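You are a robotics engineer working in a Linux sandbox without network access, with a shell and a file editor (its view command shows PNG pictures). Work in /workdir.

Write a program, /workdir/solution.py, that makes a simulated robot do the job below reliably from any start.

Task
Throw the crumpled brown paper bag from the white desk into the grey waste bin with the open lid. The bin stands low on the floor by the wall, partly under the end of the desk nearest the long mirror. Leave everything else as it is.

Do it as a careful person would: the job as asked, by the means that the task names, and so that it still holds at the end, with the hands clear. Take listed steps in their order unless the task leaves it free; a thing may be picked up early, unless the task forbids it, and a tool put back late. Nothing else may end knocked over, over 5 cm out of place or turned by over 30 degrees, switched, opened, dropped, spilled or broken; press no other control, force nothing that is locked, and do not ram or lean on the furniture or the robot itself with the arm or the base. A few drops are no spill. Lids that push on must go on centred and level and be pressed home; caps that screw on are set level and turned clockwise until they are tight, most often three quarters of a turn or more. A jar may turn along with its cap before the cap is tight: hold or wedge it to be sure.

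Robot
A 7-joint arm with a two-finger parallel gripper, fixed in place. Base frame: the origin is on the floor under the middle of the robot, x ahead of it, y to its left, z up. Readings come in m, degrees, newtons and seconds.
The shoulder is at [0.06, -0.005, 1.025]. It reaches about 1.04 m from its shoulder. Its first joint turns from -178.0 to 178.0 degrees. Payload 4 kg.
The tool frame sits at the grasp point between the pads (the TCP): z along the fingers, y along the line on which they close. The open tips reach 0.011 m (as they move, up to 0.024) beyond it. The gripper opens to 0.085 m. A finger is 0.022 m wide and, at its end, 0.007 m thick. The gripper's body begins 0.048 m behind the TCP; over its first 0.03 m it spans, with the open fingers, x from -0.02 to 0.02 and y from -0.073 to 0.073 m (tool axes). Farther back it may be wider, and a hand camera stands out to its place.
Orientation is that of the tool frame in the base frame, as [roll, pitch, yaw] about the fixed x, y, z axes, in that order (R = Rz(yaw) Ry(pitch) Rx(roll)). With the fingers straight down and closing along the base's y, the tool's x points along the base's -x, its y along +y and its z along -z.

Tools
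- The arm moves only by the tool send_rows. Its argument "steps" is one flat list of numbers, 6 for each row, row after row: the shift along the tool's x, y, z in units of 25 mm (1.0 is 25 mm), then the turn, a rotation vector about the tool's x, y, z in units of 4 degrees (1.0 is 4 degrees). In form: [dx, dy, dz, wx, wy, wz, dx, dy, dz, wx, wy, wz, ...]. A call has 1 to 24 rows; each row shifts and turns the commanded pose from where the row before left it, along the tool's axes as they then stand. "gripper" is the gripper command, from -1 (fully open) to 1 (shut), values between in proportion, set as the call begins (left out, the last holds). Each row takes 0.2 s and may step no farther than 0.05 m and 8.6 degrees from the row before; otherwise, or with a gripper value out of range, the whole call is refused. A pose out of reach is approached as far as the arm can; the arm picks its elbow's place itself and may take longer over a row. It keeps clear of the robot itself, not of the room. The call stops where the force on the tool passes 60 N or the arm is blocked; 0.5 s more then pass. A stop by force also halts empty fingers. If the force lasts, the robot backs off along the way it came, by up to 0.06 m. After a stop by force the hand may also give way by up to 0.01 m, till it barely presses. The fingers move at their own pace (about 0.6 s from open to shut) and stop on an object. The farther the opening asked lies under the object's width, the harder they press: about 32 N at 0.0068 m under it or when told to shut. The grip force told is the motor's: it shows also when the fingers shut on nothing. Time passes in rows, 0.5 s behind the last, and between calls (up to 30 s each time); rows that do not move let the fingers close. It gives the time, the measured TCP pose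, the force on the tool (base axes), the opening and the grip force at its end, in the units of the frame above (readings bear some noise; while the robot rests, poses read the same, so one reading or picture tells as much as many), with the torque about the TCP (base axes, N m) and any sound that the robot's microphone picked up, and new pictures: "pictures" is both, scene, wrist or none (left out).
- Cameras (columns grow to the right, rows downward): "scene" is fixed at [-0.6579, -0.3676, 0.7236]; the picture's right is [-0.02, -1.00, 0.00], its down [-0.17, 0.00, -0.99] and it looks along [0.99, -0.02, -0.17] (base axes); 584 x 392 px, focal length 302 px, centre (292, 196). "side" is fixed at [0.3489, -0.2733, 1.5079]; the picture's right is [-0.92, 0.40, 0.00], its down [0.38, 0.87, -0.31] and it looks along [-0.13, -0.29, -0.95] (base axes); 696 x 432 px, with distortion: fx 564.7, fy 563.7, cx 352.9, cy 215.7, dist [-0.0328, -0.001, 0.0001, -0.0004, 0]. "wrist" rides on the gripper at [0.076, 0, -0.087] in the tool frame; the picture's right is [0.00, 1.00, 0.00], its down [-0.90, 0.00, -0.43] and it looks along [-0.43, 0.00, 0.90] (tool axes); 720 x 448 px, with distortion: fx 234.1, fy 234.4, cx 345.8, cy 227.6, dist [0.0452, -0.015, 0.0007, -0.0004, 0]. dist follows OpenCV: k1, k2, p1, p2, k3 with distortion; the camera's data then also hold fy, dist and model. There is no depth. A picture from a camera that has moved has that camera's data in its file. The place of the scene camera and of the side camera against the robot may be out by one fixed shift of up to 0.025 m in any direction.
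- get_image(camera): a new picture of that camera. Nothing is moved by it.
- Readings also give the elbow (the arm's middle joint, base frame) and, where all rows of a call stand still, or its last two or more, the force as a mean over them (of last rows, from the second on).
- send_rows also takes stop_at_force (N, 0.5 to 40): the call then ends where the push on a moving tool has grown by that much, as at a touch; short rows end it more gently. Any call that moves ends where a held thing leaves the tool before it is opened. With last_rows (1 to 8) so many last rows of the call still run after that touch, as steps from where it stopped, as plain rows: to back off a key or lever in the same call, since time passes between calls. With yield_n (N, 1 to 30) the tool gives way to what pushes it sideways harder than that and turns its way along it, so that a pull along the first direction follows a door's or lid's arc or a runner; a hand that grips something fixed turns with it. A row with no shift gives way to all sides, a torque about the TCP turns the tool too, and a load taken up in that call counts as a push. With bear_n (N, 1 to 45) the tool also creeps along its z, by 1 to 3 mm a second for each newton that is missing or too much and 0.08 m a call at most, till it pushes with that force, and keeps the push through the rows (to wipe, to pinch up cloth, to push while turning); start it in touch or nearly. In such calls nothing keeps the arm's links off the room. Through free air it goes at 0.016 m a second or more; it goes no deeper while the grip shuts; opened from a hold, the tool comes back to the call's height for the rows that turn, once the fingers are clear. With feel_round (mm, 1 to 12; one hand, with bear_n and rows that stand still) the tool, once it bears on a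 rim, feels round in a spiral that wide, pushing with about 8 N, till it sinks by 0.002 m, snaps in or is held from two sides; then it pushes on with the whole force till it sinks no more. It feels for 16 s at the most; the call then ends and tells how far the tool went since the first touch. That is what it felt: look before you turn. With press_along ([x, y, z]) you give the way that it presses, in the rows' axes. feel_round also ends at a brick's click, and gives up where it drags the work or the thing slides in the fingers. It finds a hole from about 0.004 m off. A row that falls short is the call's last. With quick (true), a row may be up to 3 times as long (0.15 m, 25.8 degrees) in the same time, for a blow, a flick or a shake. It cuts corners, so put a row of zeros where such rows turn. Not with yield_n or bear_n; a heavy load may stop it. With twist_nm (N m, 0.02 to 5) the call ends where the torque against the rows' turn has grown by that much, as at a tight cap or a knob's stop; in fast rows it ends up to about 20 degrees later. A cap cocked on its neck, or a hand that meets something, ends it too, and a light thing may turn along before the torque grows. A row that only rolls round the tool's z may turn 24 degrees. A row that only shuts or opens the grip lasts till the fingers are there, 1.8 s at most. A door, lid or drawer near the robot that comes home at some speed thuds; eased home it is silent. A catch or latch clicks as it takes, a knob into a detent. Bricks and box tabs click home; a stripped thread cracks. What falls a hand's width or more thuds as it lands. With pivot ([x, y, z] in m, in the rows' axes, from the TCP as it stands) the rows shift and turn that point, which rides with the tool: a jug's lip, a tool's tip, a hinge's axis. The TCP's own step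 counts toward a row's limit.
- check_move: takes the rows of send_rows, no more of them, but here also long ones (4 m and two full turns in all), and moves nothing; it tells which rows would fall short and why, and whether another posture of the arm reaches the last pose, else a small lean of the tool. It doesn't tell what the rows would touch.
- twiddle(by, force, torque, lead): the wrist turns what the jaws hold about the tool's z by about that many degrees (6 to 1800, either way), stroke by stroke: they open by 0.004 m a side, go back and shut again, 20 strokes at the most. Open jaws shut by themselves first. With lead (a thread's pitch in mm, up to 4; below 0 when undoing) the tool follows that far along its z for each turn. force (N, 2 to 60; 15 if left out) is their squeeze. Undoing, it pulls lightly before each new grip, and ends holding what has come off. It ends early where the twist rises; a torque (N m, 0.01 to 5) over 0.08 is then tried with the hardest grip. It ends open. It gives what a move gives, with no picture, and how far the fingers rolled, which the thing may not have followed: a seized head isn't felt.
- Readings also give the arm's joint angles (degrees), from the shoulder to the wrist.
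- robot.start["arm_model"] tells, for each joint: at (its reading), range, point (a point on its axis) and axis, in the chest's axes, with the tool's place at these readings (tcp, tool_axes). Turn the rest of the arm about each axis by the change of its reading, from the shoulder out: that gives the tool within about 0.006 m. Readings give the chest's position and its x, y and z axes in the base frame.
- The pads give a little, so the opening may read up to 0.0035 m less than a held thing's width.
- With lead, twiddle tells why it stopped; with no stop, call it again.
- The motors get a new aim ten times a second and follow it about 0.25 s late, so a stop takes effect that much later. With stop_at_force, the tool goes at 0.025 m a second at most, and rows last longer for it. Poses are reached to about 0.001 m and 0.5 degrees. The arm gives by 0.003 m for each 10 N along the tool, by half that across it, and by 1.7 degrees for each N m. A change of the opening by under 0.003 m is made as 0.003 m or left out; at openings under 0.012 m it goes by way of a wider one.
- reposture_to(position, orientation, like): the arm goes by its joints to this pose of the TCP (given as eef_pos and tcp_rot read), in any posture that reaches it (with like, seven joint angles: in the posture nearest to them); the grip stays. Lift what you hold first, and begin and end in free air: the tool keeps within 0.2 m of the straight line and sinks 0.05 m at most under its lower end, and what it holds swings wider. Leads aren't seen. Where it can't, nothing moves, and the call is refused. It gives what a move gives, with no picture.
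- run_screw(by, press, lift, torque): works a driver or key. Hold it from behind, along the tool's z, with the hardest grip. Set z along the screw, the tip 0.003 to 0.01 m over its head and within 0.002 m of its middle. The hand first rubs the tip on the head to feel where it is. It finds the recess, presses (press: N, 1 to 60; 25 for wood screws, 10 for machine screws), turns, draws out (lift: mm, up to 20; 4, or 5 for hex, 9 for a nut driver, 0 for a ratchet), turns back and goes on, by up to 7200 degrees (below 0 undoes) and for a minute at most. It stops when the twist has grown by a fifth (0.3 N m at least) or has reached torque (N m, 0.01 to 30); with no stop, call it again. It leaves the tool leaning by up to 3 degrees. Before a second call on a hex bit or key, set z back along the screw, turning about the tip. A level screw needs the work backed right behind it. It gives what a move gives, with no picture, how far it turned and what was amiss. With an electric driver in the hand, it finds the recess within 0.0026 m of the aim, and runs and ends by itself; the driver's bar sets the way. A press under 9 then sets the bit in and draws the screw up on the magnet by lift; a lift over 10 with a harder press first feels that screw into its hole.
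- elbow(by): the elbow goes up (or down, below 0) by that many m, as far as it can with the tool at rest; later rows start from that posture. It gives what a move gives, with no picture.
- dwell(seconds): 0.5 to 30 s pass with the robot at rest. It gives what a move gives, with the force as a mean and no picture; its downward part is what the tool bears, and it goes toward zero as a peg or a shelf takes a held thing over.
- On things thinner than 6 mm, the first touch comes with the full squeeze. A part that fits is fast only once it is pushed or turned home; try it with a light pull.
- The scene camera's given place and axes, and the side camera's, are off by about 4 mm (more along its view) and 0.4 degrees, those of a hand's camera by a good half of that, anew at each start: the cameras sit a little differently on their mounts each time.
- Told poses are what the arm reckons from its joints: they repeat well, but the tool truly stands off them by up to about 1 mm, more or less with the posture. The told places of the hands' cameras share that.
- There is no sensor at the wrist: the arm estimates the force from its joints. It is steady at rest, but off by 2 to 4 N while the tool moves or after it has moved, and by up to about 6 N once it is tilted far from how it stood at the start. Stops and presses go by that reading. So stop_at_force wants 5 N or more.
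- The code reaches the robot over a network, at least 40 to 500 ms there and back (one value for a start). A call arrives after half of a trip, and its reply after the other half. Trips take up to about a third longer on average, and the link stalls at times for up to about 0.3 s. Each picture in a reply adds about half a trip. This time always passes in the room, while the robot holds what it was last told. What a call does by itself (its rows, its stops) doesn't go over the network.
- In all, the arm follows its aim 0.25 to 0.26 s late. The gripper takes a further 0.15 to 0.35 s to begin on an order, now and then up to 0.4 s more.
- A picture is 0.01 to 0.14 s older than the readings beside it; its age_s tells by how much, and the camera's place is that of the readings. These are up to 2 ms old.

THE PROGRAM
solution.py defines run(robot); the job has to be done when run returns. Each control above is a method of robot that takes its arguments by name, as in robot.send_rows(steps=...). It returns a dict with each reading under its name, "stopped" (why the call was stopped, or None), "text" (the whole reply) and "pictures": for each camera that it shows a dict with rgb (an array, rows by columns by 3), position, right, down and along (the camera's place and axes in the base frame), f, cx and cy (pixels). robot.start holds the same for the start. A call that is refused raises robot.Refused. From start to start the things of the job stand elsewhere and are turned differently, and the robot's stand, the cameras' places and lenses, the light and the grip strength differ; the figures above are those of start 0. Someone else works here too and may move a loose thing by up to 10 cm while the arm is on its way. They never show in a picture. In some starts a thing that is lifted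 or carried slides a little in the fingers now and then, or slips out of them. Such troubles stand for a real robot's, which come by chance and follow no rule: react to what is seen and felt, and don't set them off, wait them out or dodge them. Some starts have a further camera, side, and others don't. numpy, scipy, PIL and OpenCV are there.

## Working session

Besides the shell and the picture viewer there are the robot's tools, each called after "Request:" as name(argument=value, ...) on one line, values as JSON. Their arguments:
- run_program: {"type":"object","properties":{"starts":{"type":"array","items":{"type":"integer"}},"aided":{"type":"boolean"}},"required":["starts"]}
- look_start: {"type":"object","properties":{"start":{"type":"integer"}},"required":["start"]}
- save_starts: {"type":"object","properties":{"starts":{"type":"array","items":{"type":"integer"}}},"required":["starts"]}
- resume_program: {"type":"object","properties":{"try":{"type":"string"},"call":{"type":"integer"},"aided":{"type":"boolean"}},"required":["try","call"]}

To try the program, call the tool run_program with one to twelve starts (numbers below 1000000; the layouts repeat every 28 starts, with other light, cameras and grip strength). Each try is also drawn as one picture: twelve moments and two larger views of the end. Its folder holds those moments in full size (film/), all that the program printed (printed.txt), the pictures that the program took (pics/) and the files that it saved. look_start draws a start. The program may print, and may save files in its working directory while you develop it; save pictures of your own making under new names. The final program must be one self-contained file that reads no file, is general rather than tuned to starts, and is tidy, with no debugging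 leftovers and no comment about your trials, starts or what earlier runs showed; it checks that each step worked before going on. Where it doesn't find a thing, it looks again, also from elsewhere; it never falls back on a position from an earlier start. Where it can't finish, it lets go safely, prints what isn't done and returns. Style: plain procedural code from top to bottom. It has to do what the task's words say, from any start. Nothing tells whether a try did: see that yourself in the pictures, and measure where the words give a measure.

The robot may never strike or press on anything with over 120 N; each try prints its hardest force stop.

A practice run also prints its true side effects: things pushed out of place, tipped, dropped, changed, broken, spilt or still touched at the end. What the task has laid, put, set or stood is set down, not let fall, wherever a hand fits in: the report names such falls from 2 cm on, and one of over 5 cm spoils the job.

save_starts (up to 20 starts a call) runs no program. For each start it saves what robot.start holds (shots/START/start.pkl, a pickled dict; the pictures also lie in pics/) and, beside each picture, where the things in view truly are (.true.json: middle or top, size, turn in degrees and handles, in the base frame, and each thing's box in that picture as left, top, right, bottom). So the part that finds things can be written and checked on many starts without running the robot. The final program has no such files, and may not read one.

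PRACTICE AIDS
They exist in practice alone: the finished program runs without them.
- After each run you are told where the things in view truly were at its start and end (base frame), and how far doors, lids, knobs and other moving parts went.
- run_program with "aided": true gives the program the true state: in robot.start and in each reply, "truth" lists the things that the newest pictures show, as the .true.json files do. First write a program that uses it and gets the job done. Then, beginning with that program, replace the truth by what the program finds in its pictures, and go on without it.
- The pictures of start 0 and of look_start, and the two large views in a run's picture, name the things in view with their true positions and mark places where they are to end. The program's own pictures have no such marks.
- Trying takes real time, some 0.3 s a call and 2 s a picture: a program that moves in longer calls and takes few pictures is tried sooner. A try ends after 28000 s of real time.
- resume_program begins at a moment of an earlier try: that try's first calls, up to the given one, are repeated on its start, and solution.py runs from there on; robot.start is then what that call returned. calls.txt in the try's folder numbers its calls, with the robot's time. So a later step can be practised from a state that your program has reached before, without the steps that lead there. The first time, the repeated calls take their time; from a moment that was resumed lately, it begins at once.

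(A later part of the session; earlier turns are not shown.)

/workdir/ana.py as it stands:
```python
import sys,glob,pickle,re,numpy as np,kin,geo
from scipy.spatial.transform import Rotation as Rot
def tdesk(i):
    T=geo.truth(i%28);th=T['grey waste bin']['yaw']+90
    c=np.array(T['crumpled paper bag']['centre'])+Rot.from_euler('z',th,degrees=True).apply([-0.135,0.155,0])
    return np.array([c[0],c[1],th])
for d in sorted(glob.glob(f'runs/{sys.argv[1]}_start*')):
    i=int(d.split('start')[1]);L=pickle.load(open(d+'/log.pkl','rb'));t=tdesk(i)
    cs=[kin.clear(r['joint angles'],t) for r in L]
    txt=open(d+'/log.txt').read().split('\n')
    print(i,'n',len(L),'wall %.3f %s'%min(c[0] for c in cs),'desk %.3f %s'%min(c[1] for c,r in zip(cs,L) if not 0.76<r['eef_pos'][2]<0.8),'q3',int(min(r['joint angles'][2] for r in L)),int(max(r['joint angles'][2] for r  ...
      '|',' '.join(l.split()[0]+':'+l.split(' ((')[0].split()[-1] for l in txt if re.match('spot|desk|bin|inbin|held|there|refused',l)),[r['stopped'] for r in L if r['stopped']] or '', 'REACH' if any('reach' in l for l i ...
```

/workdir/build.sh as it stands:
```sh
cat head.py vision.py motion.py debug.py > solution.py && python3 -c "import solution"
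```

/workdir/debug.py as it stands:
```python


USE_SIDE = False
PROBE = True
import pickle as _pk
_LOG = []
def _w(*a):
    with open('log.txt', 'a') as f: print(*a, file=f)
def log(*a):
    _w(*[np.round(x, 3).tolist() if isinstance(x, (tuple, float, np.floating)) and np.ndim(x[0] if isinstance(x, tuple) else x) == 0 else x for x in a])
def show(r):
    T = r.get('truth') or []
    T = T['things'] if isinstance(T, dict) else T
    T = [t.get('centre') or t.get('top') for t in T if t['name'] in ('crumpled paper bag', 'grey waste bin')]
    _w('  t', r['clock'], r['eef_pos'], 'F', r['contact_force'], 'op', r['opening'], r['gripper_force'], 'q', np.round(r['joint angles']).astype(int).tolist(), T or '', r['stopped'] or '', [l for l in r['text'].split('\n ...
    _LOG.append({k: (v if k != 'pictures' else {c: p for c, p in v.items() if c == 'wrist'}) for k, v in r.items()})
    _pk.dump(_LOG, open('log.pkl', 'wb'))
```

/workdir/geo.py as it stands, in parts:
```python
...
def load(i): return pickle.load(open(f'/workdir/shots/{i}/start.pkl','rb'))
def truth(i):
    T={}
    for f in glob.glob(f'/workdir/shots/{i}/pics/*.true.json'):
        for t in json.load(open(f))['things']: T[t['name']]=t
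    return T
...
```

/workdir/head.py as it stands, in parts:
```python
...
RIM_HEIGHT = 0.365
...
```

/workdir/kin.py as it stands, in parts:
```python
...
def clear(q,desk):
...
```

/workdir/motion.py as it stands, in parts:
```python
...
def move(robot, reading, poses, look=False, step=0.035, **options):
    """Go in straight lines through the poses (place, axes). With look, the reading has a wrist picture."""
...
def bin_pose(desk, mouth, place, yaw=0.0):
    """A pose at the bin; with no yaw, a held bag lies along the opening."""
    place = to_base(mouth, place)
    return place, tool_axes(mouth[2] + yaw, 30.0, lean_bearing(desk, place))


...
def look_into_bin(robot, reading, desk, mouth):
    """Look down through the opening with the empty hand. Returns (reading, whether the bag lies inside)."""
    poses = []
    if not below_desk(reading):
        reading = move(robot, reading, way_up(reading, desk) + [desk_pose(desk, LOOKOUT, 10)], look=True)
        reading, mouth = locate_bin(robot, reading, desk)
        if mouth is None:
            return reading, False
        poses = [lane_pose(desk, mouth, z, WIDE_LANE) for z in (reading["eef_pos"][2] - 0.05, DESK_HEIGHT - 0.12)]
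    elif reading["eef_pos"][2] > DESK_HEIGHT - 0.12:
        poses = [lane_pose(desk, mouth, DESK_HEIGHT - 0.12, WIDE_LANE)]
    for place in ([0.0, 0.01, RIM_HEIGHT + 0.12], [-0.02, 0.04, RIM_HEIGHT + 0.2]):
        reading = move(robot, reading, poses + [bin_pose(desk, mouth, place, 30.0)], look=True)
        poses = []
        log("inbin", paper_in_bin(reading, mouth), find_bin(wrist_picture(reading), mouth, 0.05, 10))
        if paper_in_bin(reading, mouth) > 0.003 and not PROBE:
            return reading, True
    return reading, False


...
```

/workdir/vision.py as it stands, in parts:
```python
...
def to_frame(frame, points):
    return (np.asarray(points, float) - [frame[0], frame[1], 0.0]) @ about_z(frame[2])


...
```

```bash
cd /workdir && python3 ana.py 008; cat runs/008_start120/log.txt | cut -c1-220; cat > t4.py <<'E'
import pickle,glob,numpy as np,geo,cv2,sys,solution as S
ims=[]
for d in sorted(glob.glob('runs/008_start*')):
    L=pickle.load(open(d+'/log.pkl','rb'))
    R=[r for r in L if 'wrist' in r.get('pictures',{}) and 0.47<r['eef_pos'][2]<0.6 and r['opening']>0.05]
    ims.append(np.hstack([np.clip(r['pictures']['wrist']['rgb'][:330,150:650]*1.6,0,255).astype(np.uint8) for r in R[:4]]))
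cv2.imwrite('pics/m.jpg',cv2.resize(np.vstack(ims),None,fx=.75,fy=.75)[...,::-1])
E
python3 t4.py
```

```text
120 n 22 wall 0.142 elbow desk 0.029 cam q3 -7 25 Fmax 10 | spot:0.532 spot:0.658 spot:0.614 spot:1.335 spot:1.149 desk:0.921 bin:0.5 bin:0.529 inbin:0.0 inbin:0.0 held:True bin:0.553 bin:0.344 there:True inbin:0.016 inbin:0.015  
122 n 19 wall 0.051 elbow desk 0.048 cam q3 -6 13 Fmax 12 | spot:1.386 spot:1.35 desk:0.948 bin:0.672 bin:0.642 inbin:0.0 inbin:0.0 held:True bin:0.676 bin:0.291 there:True inbin:0.019 inbin:0.018  
124 n 19 wall 0.079 elbow desk 0.040 cam q3 -3 12 Fmax 13 | spot:1.156 spot:1.304 desk:0.973 bin:0.626 bin:0.636 inbin:0.0 inbin:0.0 held:True bin:0.562 bin:0.355 there:True inbin:0.015 inbin:0.014  
129 n 19 wall 0.055 elbow desk 0.039 cam q3 -6 10 Fmax 12 | spot:1.502 spot:1.331 desk:0.976 bin:0.618 bin:0.594 inbin:0.0 inbin:0.0 held:True bin:0.653 bin:0.374 there:True inbin:0.015 inbin:0.015  
132 n 19 wall 0.062 elbow desk 0.048 cam q3 -7 12 Fmax 11 | spot:0.992 spot:1.295 desk:0.956 bin:0.555 bin:0.614 inbin:0.0 inbin:0.0 held:True bin:0.62 bin:0.361 there:True inbin:0.012 inbin:0.01  
136 n 19 wall 0.089 elbow desk 0.037 cam q3 -6 15 Fmax 13 | spot:1.602 spot:1.359 desk:0.96 bin:0.604 bin:0.575 inbin:0.0 inbin:0.0 held:True bin:0.615 bin:0.399 there:True inbin:0.015 inbin:0.013  
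spot [0.582, -0.06, 40.0] 0.532
  t 4.3 [0.354, -0.3159, 0.9959] F [-0.3, -0.3, 0.5] op 0.0852 0.1 q [-47, 19, 0, 92, 0, 68, -133] [[0.783, -0.078, 0.783], [0.678, 0.041, 0.009]]  
spot [0.61, -0.103, 44.0] 0.658
  t 8.5 [0.3539, -0.3157, 0.9967] F [1.5, -0.6, 1.3] op 0.0852 0.1 q [-34, 12, 3, 107, 20, 51, -155] [[0.783, -0.078, 0.783], [0.678, 0.041, 0.009]]  
spot [0.575, -0.14, 44.0] 0.614
  t 12.6 [0.3525, -0.3164, 0.9966] F [-0.2, 0.1, 0.6] op 0.0852 0.0 q [-59, 12, 1, 106, -22, 54, -109] [[0.783, -0.078, 0.783], [0.678, 0.041, 0.009]]  
spot [0.573, -0.069, 44.0] 1.335
  t 18.8 [0.3972, 0.0393, 0.9999] F [0.1, -1.5, 0.2] op 0.0852 0.0 q [5, 8, -1, 107, 0, 65, -142] [[0.783, -0.078, 0.783], [0.678, 0.041, 0.009]]  
spot [0.573, -0.077, 48.0] 1.149
  t 23.0 [0.5527, 0.0504, 1.0001] F [-0.7, -0.1, 1.2] op 0.0852 0.1 q [6, 21, 0, 90, 0, 59, -138] [[0.783, -0.078, 0.783], [0.678, 0.041, 0.009]]  
desk [0.581, -0.069, 45.0] 0.921
bin [0.674, 0.033, 46.0] 0.5
  t 24.6 [0.5666, 0.0577, 1.0] F [-0.9, -0.3, 0.9] op 0.0852 0.1 q [7, 22, 0, 88, 0, 60, -141] [[0.783, -0.078, 0.783], [0.678, 0.041, 0.009]]  
bin [0.673, 0.031, 46.0] 0.529
  t 29.6 [0.6649, 0.0382, 0.4856] F [0.3, 0.2, 0.6] op 0.0852 0.0 q [12, 85, 12, 90, 16, -25, -135] [[0.783, -0.078, 0.783], [0.678, 0.041, 0.009], [0.675, 0.037, 0.181]]  
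inbin 0.0 ((np.float64(0.6823405126048445), np.float64(0.0384842573452612), np.float64(45.0)), 0.48371594670905316)
  t 31.0 [0.6302, 0.045, 0.565] F [0.5, -0.6, 0.0] op 0.0852 0.1 q [14, 74, 12, 104, 16, -29, -133] [[0.783, -0.078, 0.783], [0.678, 0.041, 0.009], [0.675, 0.037, 0.181]]  
inbin 0.0 ((np.float64(0.6711014945702249), np.float64(0.02709715073136381), np.float64(45.0)), 0.5125647293891458)
bag None
  t 35.3 [0.679, 0.0019, 0.9996] F [0.1, 0.0, 0.1] op 0.0852 0.0 q [-4, 31, -8, 77, 6, 52, -139] [[0.783, -0.078, 0.783], [0.678, 0.041, 0.009]]  
bag [0.782, -0.084, 43.63]
  t 37.5 [0.762, -0.0819, 0.9206] F [0.1, -0.4, 0.3] op 0.0852 0.0 q [-9, 57, -7, 39, 6, 76, -132] [[0.783, -0.078, 0.783], [0.678, 0.041, 0.009]]  
bag [0.783, -0.082, 47.263]
  t 38.8 [0.7712, -0.0808, 0.8702] F [0.1, 0.1, 1.3] op 0.0852 0.0 q [-9, 60, -7, 40, 6, 72, -128] [[0.783, -0.078, 0.783], [0.678, 0.041, 0.009]]  
bag [0.786, -0.079, 48.246]
  t 39.8 [0.7768, -0.0776, 0.8416] F [0.2, -0.3, 0.5] op 0.0852 0.1 q [-8, 62, -6, 43, 6, 67, -128] [[0.783, -0.078, 0.783], [0.678, 0.041, 0.009]]  
  t 43.1 [0.7863, -0.0785, 0.7863] F [-1.0, 0.5, 6.8] op 0.0857 0.9 q [-8, 66, -6, 43, 6, 62, -128] [[0.783, -0.077, 0.78], [0.678, 0.041, 0.009]]  
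  t 46.7 [0.788, -0.0781, 0.7911] F [-1.2, 0.7, 10.2] op 0.0269 20.1 q [-8, 66, -7, 43, 7, 62, -128] [[0.787, -0.078, 0.778], [0.678, 0.041, 0.009]]  
  t 48.4 [0.7746, -0.0785, 0.8433] F [0.7, 0.3, -0.7] op 0.0204 21.1 q [-8, 62, -6, 42, 6, 68, -128] [[0.774, -0.079, 0.827], [0.678, 0.041, 0.009]]  
held True
  t 51.0 [0.6295, 0.0755, 0.8486] F [0.9, -0.6, 0.6] op 0.0192 18.9 q [29, 39, 26, 125, 14, -29, -127] [[0.641, 0.075, 0.835], [0.678, 0.041, 0.009]]  
bin [0.674, 0.033, 45.0] 0.553
  t 55.5 [0.6487, 0.0304, 0.4851] F [-0.1, -0.4, 0.8] op 0.0192 18.1 q [7, 84, 6, 93, 8, -27, -150] [[0.656, 0.031, 0.469], [0.678, 0.041, 0.009], [0.675, 0.037, 0.181]]  
bin [0.673, 0.034, 43.0] 0.344
  t 59.5 [0.6663, 0.0322, 0.4051] F [-0.2, 0.8, 1.3] op 0.0192 17.8 q [6, 95, 5, 79, 7, -24, -150] [[0.674, 0.033, 0.389], [0.678, 0.041, 0.009], [0.675, 0.037, 0.181]]  
there True
  t 60.9 [0.6673, 0.033, 0.4057] F [-0.7, 0.1, 1.4] op 0.0852 0.1 q [7, 95, 5, 78, 6, -24, -150] [[0.676, 0.08, 0.04], [0.678, 0.041, 0.009], [0.674, 0.037, 0.181]]  
  t 62.9 [0.6666, 0.039, 0.4846] F [0.3, -0.1, -0.5] op 0.0852 0.2 q [13, 85, 13, 90, 18, -26, -138] [[0.676, 0.081, 0.039], [0.678, 0.041, 0.009], [0.674, 0.037, 0.181]]  
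inbin 0.016 ((np.float64(0.6825143595718793), np.float64(0.03836235793689153), np.float64(45.0)), 0.48711897719391295)
  t 64.4 [0.6318, 0.0466, 0.565] F [0.9, -0.7, 0.2] op 0.0852 0.0 q [15, 74, 14, 104, 18, -29, -138] [[0.676, 0.081, 0.039], [0.678, 0.041, 0.009], [0.674, 0.037, 0.181]]  
inbin 0.015 ((np.float64(0.6726148646352675), np.float64(0.025634435875533663), np.float64(45.0)), 0.5088580098749305)
  t 68.3 [0.5791, 0.0557, 0.8689] F [0.5, 0.0, 0.8] op 0.0852 0.1 q [5, 27, -2, 119, 24, 4, -135] [[0.676, 0.081, 0.039], [0.678, 0.041, 0.009]]  
```

View /workdir/pics/m.jpg

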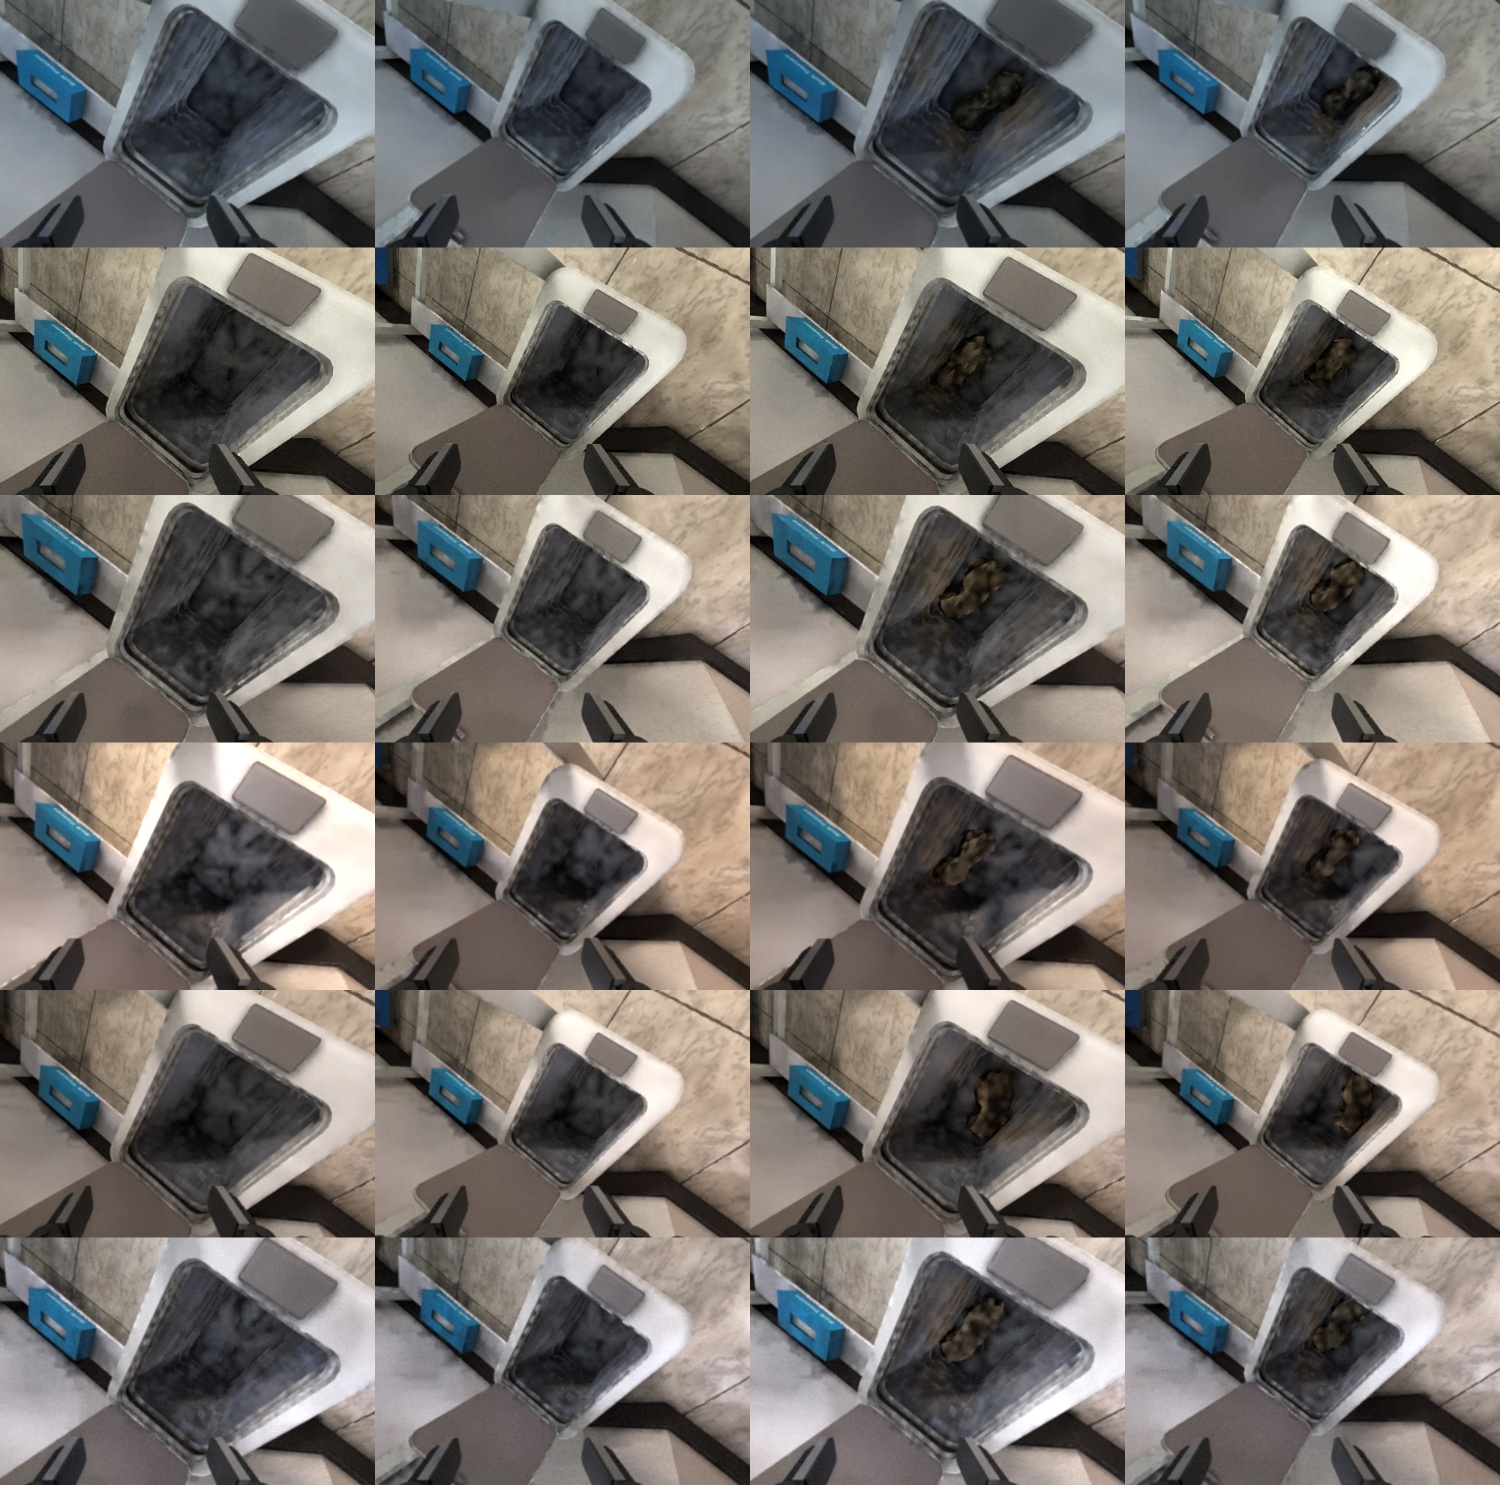

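```bash
cd /workdir && sed -n '/def clear/,$p' kin.py; cat > t5.py <<'E'
import sys,pickle,numpy as np,kin,solution as S
from scipy.spatial.transform import Rotation as Rot
import geo
def tdesk(i):
    T=geo.truth(i%28);th=T['grey waste bin']['yaw']+90
    c=np.array(T['crumpled paper bag']['centre'])+Rot.from_euler('z',th,degrees=True).apply([-0.135,0.155,0])
    return np.array([c[0],c[1],th])
for d in sys.argv[1:]:
    i=int(d.split('start')[1]);t=tdesk(i);print(d)
    for r in pickle.load(open('runs/'+d+'/log.pkl','rb')):
        c=kin.clear(r['joint angles'],t)
        print(r['clock'],np.round(S.to_frame(t,r['eef_pos']),2),np.round(r['joint angles']).astype(int),'wall %.3f %s'%c[0],'desk %.3f %s'%c[1])
E
python3 t5.py 008_start122
```

```text
def clear(q,desk):
    P,T=fk(q);c,s=np.cos(np.radians(desk[2])),np.sin(np.radians(desk[2]))
    D=lambda p:(p-[desk[0],desk[1],0])@np.array([[c,-s,0],[s,c,0],[0,0,1]])
    balls=[('upper',P[1]+(P[3]-P[1])*t,.055) for t in (.3,.5,.7,.85)]+[('elbow',P[3],.08)]
    balls+=[('fore',P[3]+(P[5]-P[3])*t,.05) for t in (.2,.4,.6,.8)]+[('wrist',P[5],.06)]
    balls+=[('hand',P[5]+(P[7]-P[5])*t,.045) for t in (.2,.4,.55,.7)]+[('cam',P[7]+T@[.07,0,-.1],.035),('cam',P[7]+T@[.06,0,-.16],.04),('box',P[7]+T@[-.055,0,-.13],.03)]
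    balls+=[('fing',P[7]+T@[0,y,-.055],.02) for y in (-.058,.058)]+[('tip',P[7]+T@[0,y,0],.013) for y in (-.045,.045)]
    w=min((wall(D(p))-r,n) for n,p,r in balls)
    d=min((min(box(D(p),[0,-1,.73],[.55,0,.75]),box(D(p),[.345,-.8,.75],[.55,-.01,1.09]))-r,n) for n,p,r in balls if n!='tip')
    return w,d
008_start122
5.3 [0.04 0.19 1.  ] [ -67    8   -1  108    0   65 -114] wall 0.140 box desk 0.299 box
9.5 [0.07 0.1  1.  ] [ -66   14    1  100   -1   56 -113] wall 0.170 wrist desk 0.233 box
11.2 [0.08 0.1  1.  ] [ -66   14    1  100    0   56 -114] wall 0.165 wrist desk 0.231 box
16.1 [0.17 0.02 0.48] [ -55   84    8   98    8  -33 -105] wall 0.085 elbow desk 0.081 cam
17.7 [0.15 0.05 0.57] [ -54   74    9  113    8  -38 -104] wall 0.077 elbow desk 0.051 cam
22.1 [ 0.12 -0.02  1.  ] [ -72   25   -7   87    4   49 -115] wall 0.186 fore desk 0.167 box
24.4 [ 0.13 -0.15  0.92] [ -72   60   -4   32    4   86 -112] wall 0.179 elbow desk 0.133 box
25.7 [ 0.13 -0.15  0.87] [ -72   61   -5   38    4   78 -107] wall 0.183 elbow desk 0.133 box
26.6 [ 0.14 -0.15  0.84] [ -71   63   -4   39    4   76 -107] wall 0.181 elbow desk 0.127 fing
29.9 [ 0.14 -0.15  0.78] [ -72   66   -5   42    5   68 -108] wall 0.187 elbow desk 0.066 fing
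33.5 [ 0.14 -0.16  0.79] [ -72   66   -5   43    5   67 -108] wall 0.185 elbow desk 0.071 fing
35.2 [ 0.13 -0.15  0.84] [ -72   63   -5   38    4   76 -107] wall 0.182 elbow desk 0.125 fing
38.0 [0.15 0.03 0.85] [ -52   35   12  131    6  -32 -111] wall 0.106 elbow desk 0.120 fing
42.0 [0.15 0.02 0.49] [ -60   84    3  100    4  -35 -123] wall 0.121 elbow desk 0.086 hand
45.9 [0.17 0.01 0.4 ] [ -58   95    4   87    2  -32 -124] wall 0.108 elbow desk 0.097 fore
47.5 [0.17 0.01 0.41] [ -58   95    4   87    2  -32 -124] wall 0.108 elbow desk 0.097 fore
49.4 [0.17 0.01 0.49] [ -52   85   12   98   12  -33 -112] wall 0.060 elbow desk 0.077 cam
51.0 [0.15 0.05 0.56] [ -51   74   14  113   13  -38 -111] wall 0.051 elbow desk 0.048 cam
54.7 [0.12 0.09 0.87] [ -62   23    0  128   27   -1 -114] wall 0.120 box desk 0.187 fing
```

View /workdir/runs/008_start122/film.png

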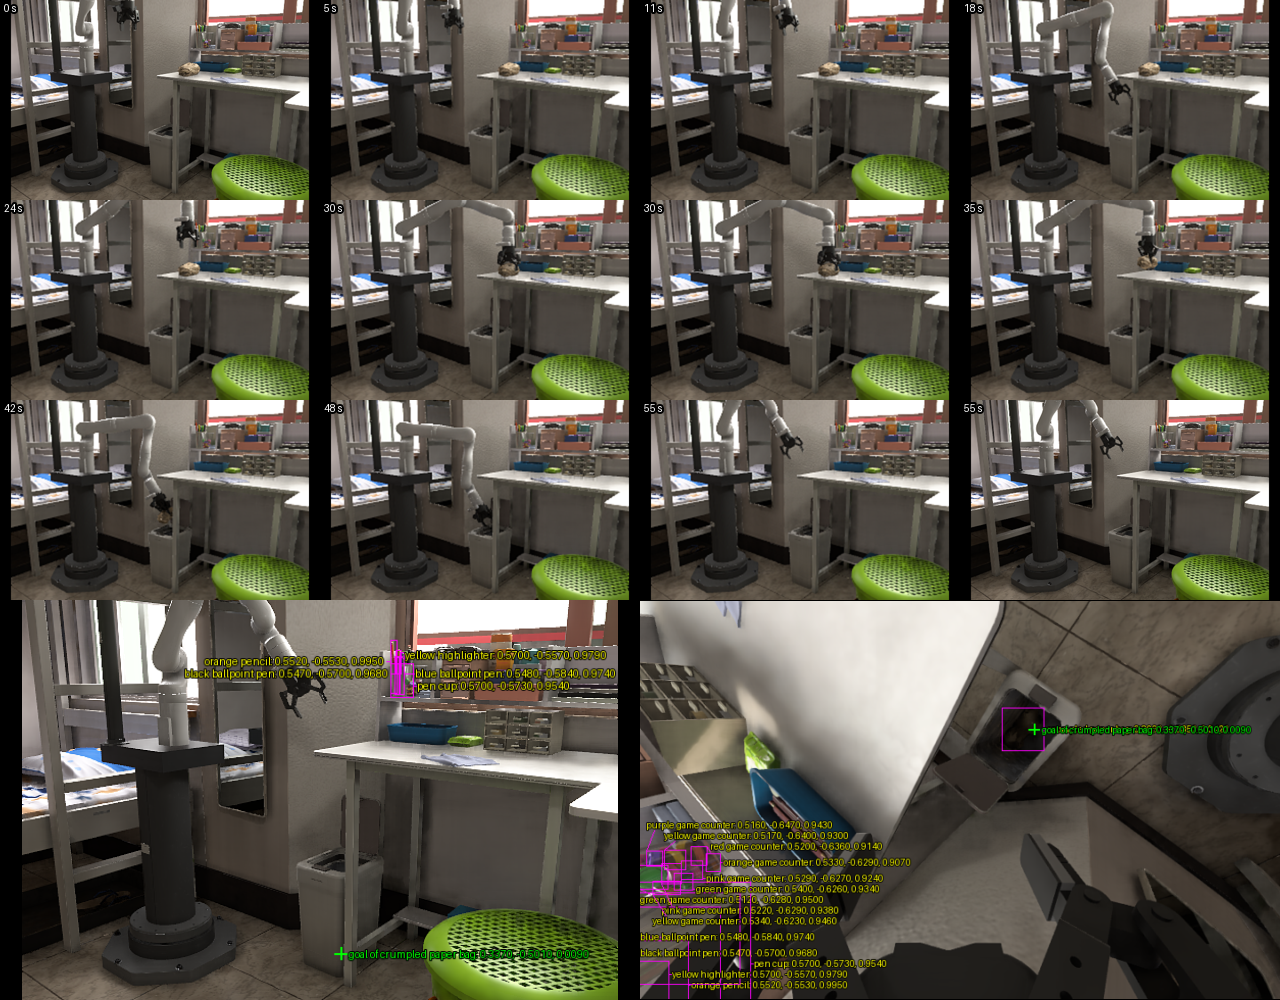

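```bash
cd /workdir && python3 - <<'E'
m=open('motion.py').read()
m=m.replace('''    for place in ([0.0, 0.01, RIM_HEIGHT + 0.12], [-0.02, 0.04, RIM_HEIGHT + 0.2]):
        reading = move(robot, reading, poses + [bin_pose(desk, mouth, place, 30.0)], look=True)''','''    for place, yaw in (([0.01, 0.01, RIM_HEIGHT + 0.11], 10.0), ([0.0, -0.01, RIM_HEIGHT + 0.13], 25.0)):
        reading = move(robot, reading, poses + [bin_pose(desk, mouth, place, yaw)], look=True)''')
open('motion.py','w').write(m)
E
sed -i 's/^USE_SIDE = False/USE_SIDE = True/; s/^PROBE = True/PROBE = False/' debug.py; sh build.sh
```

```text
(no output)
```

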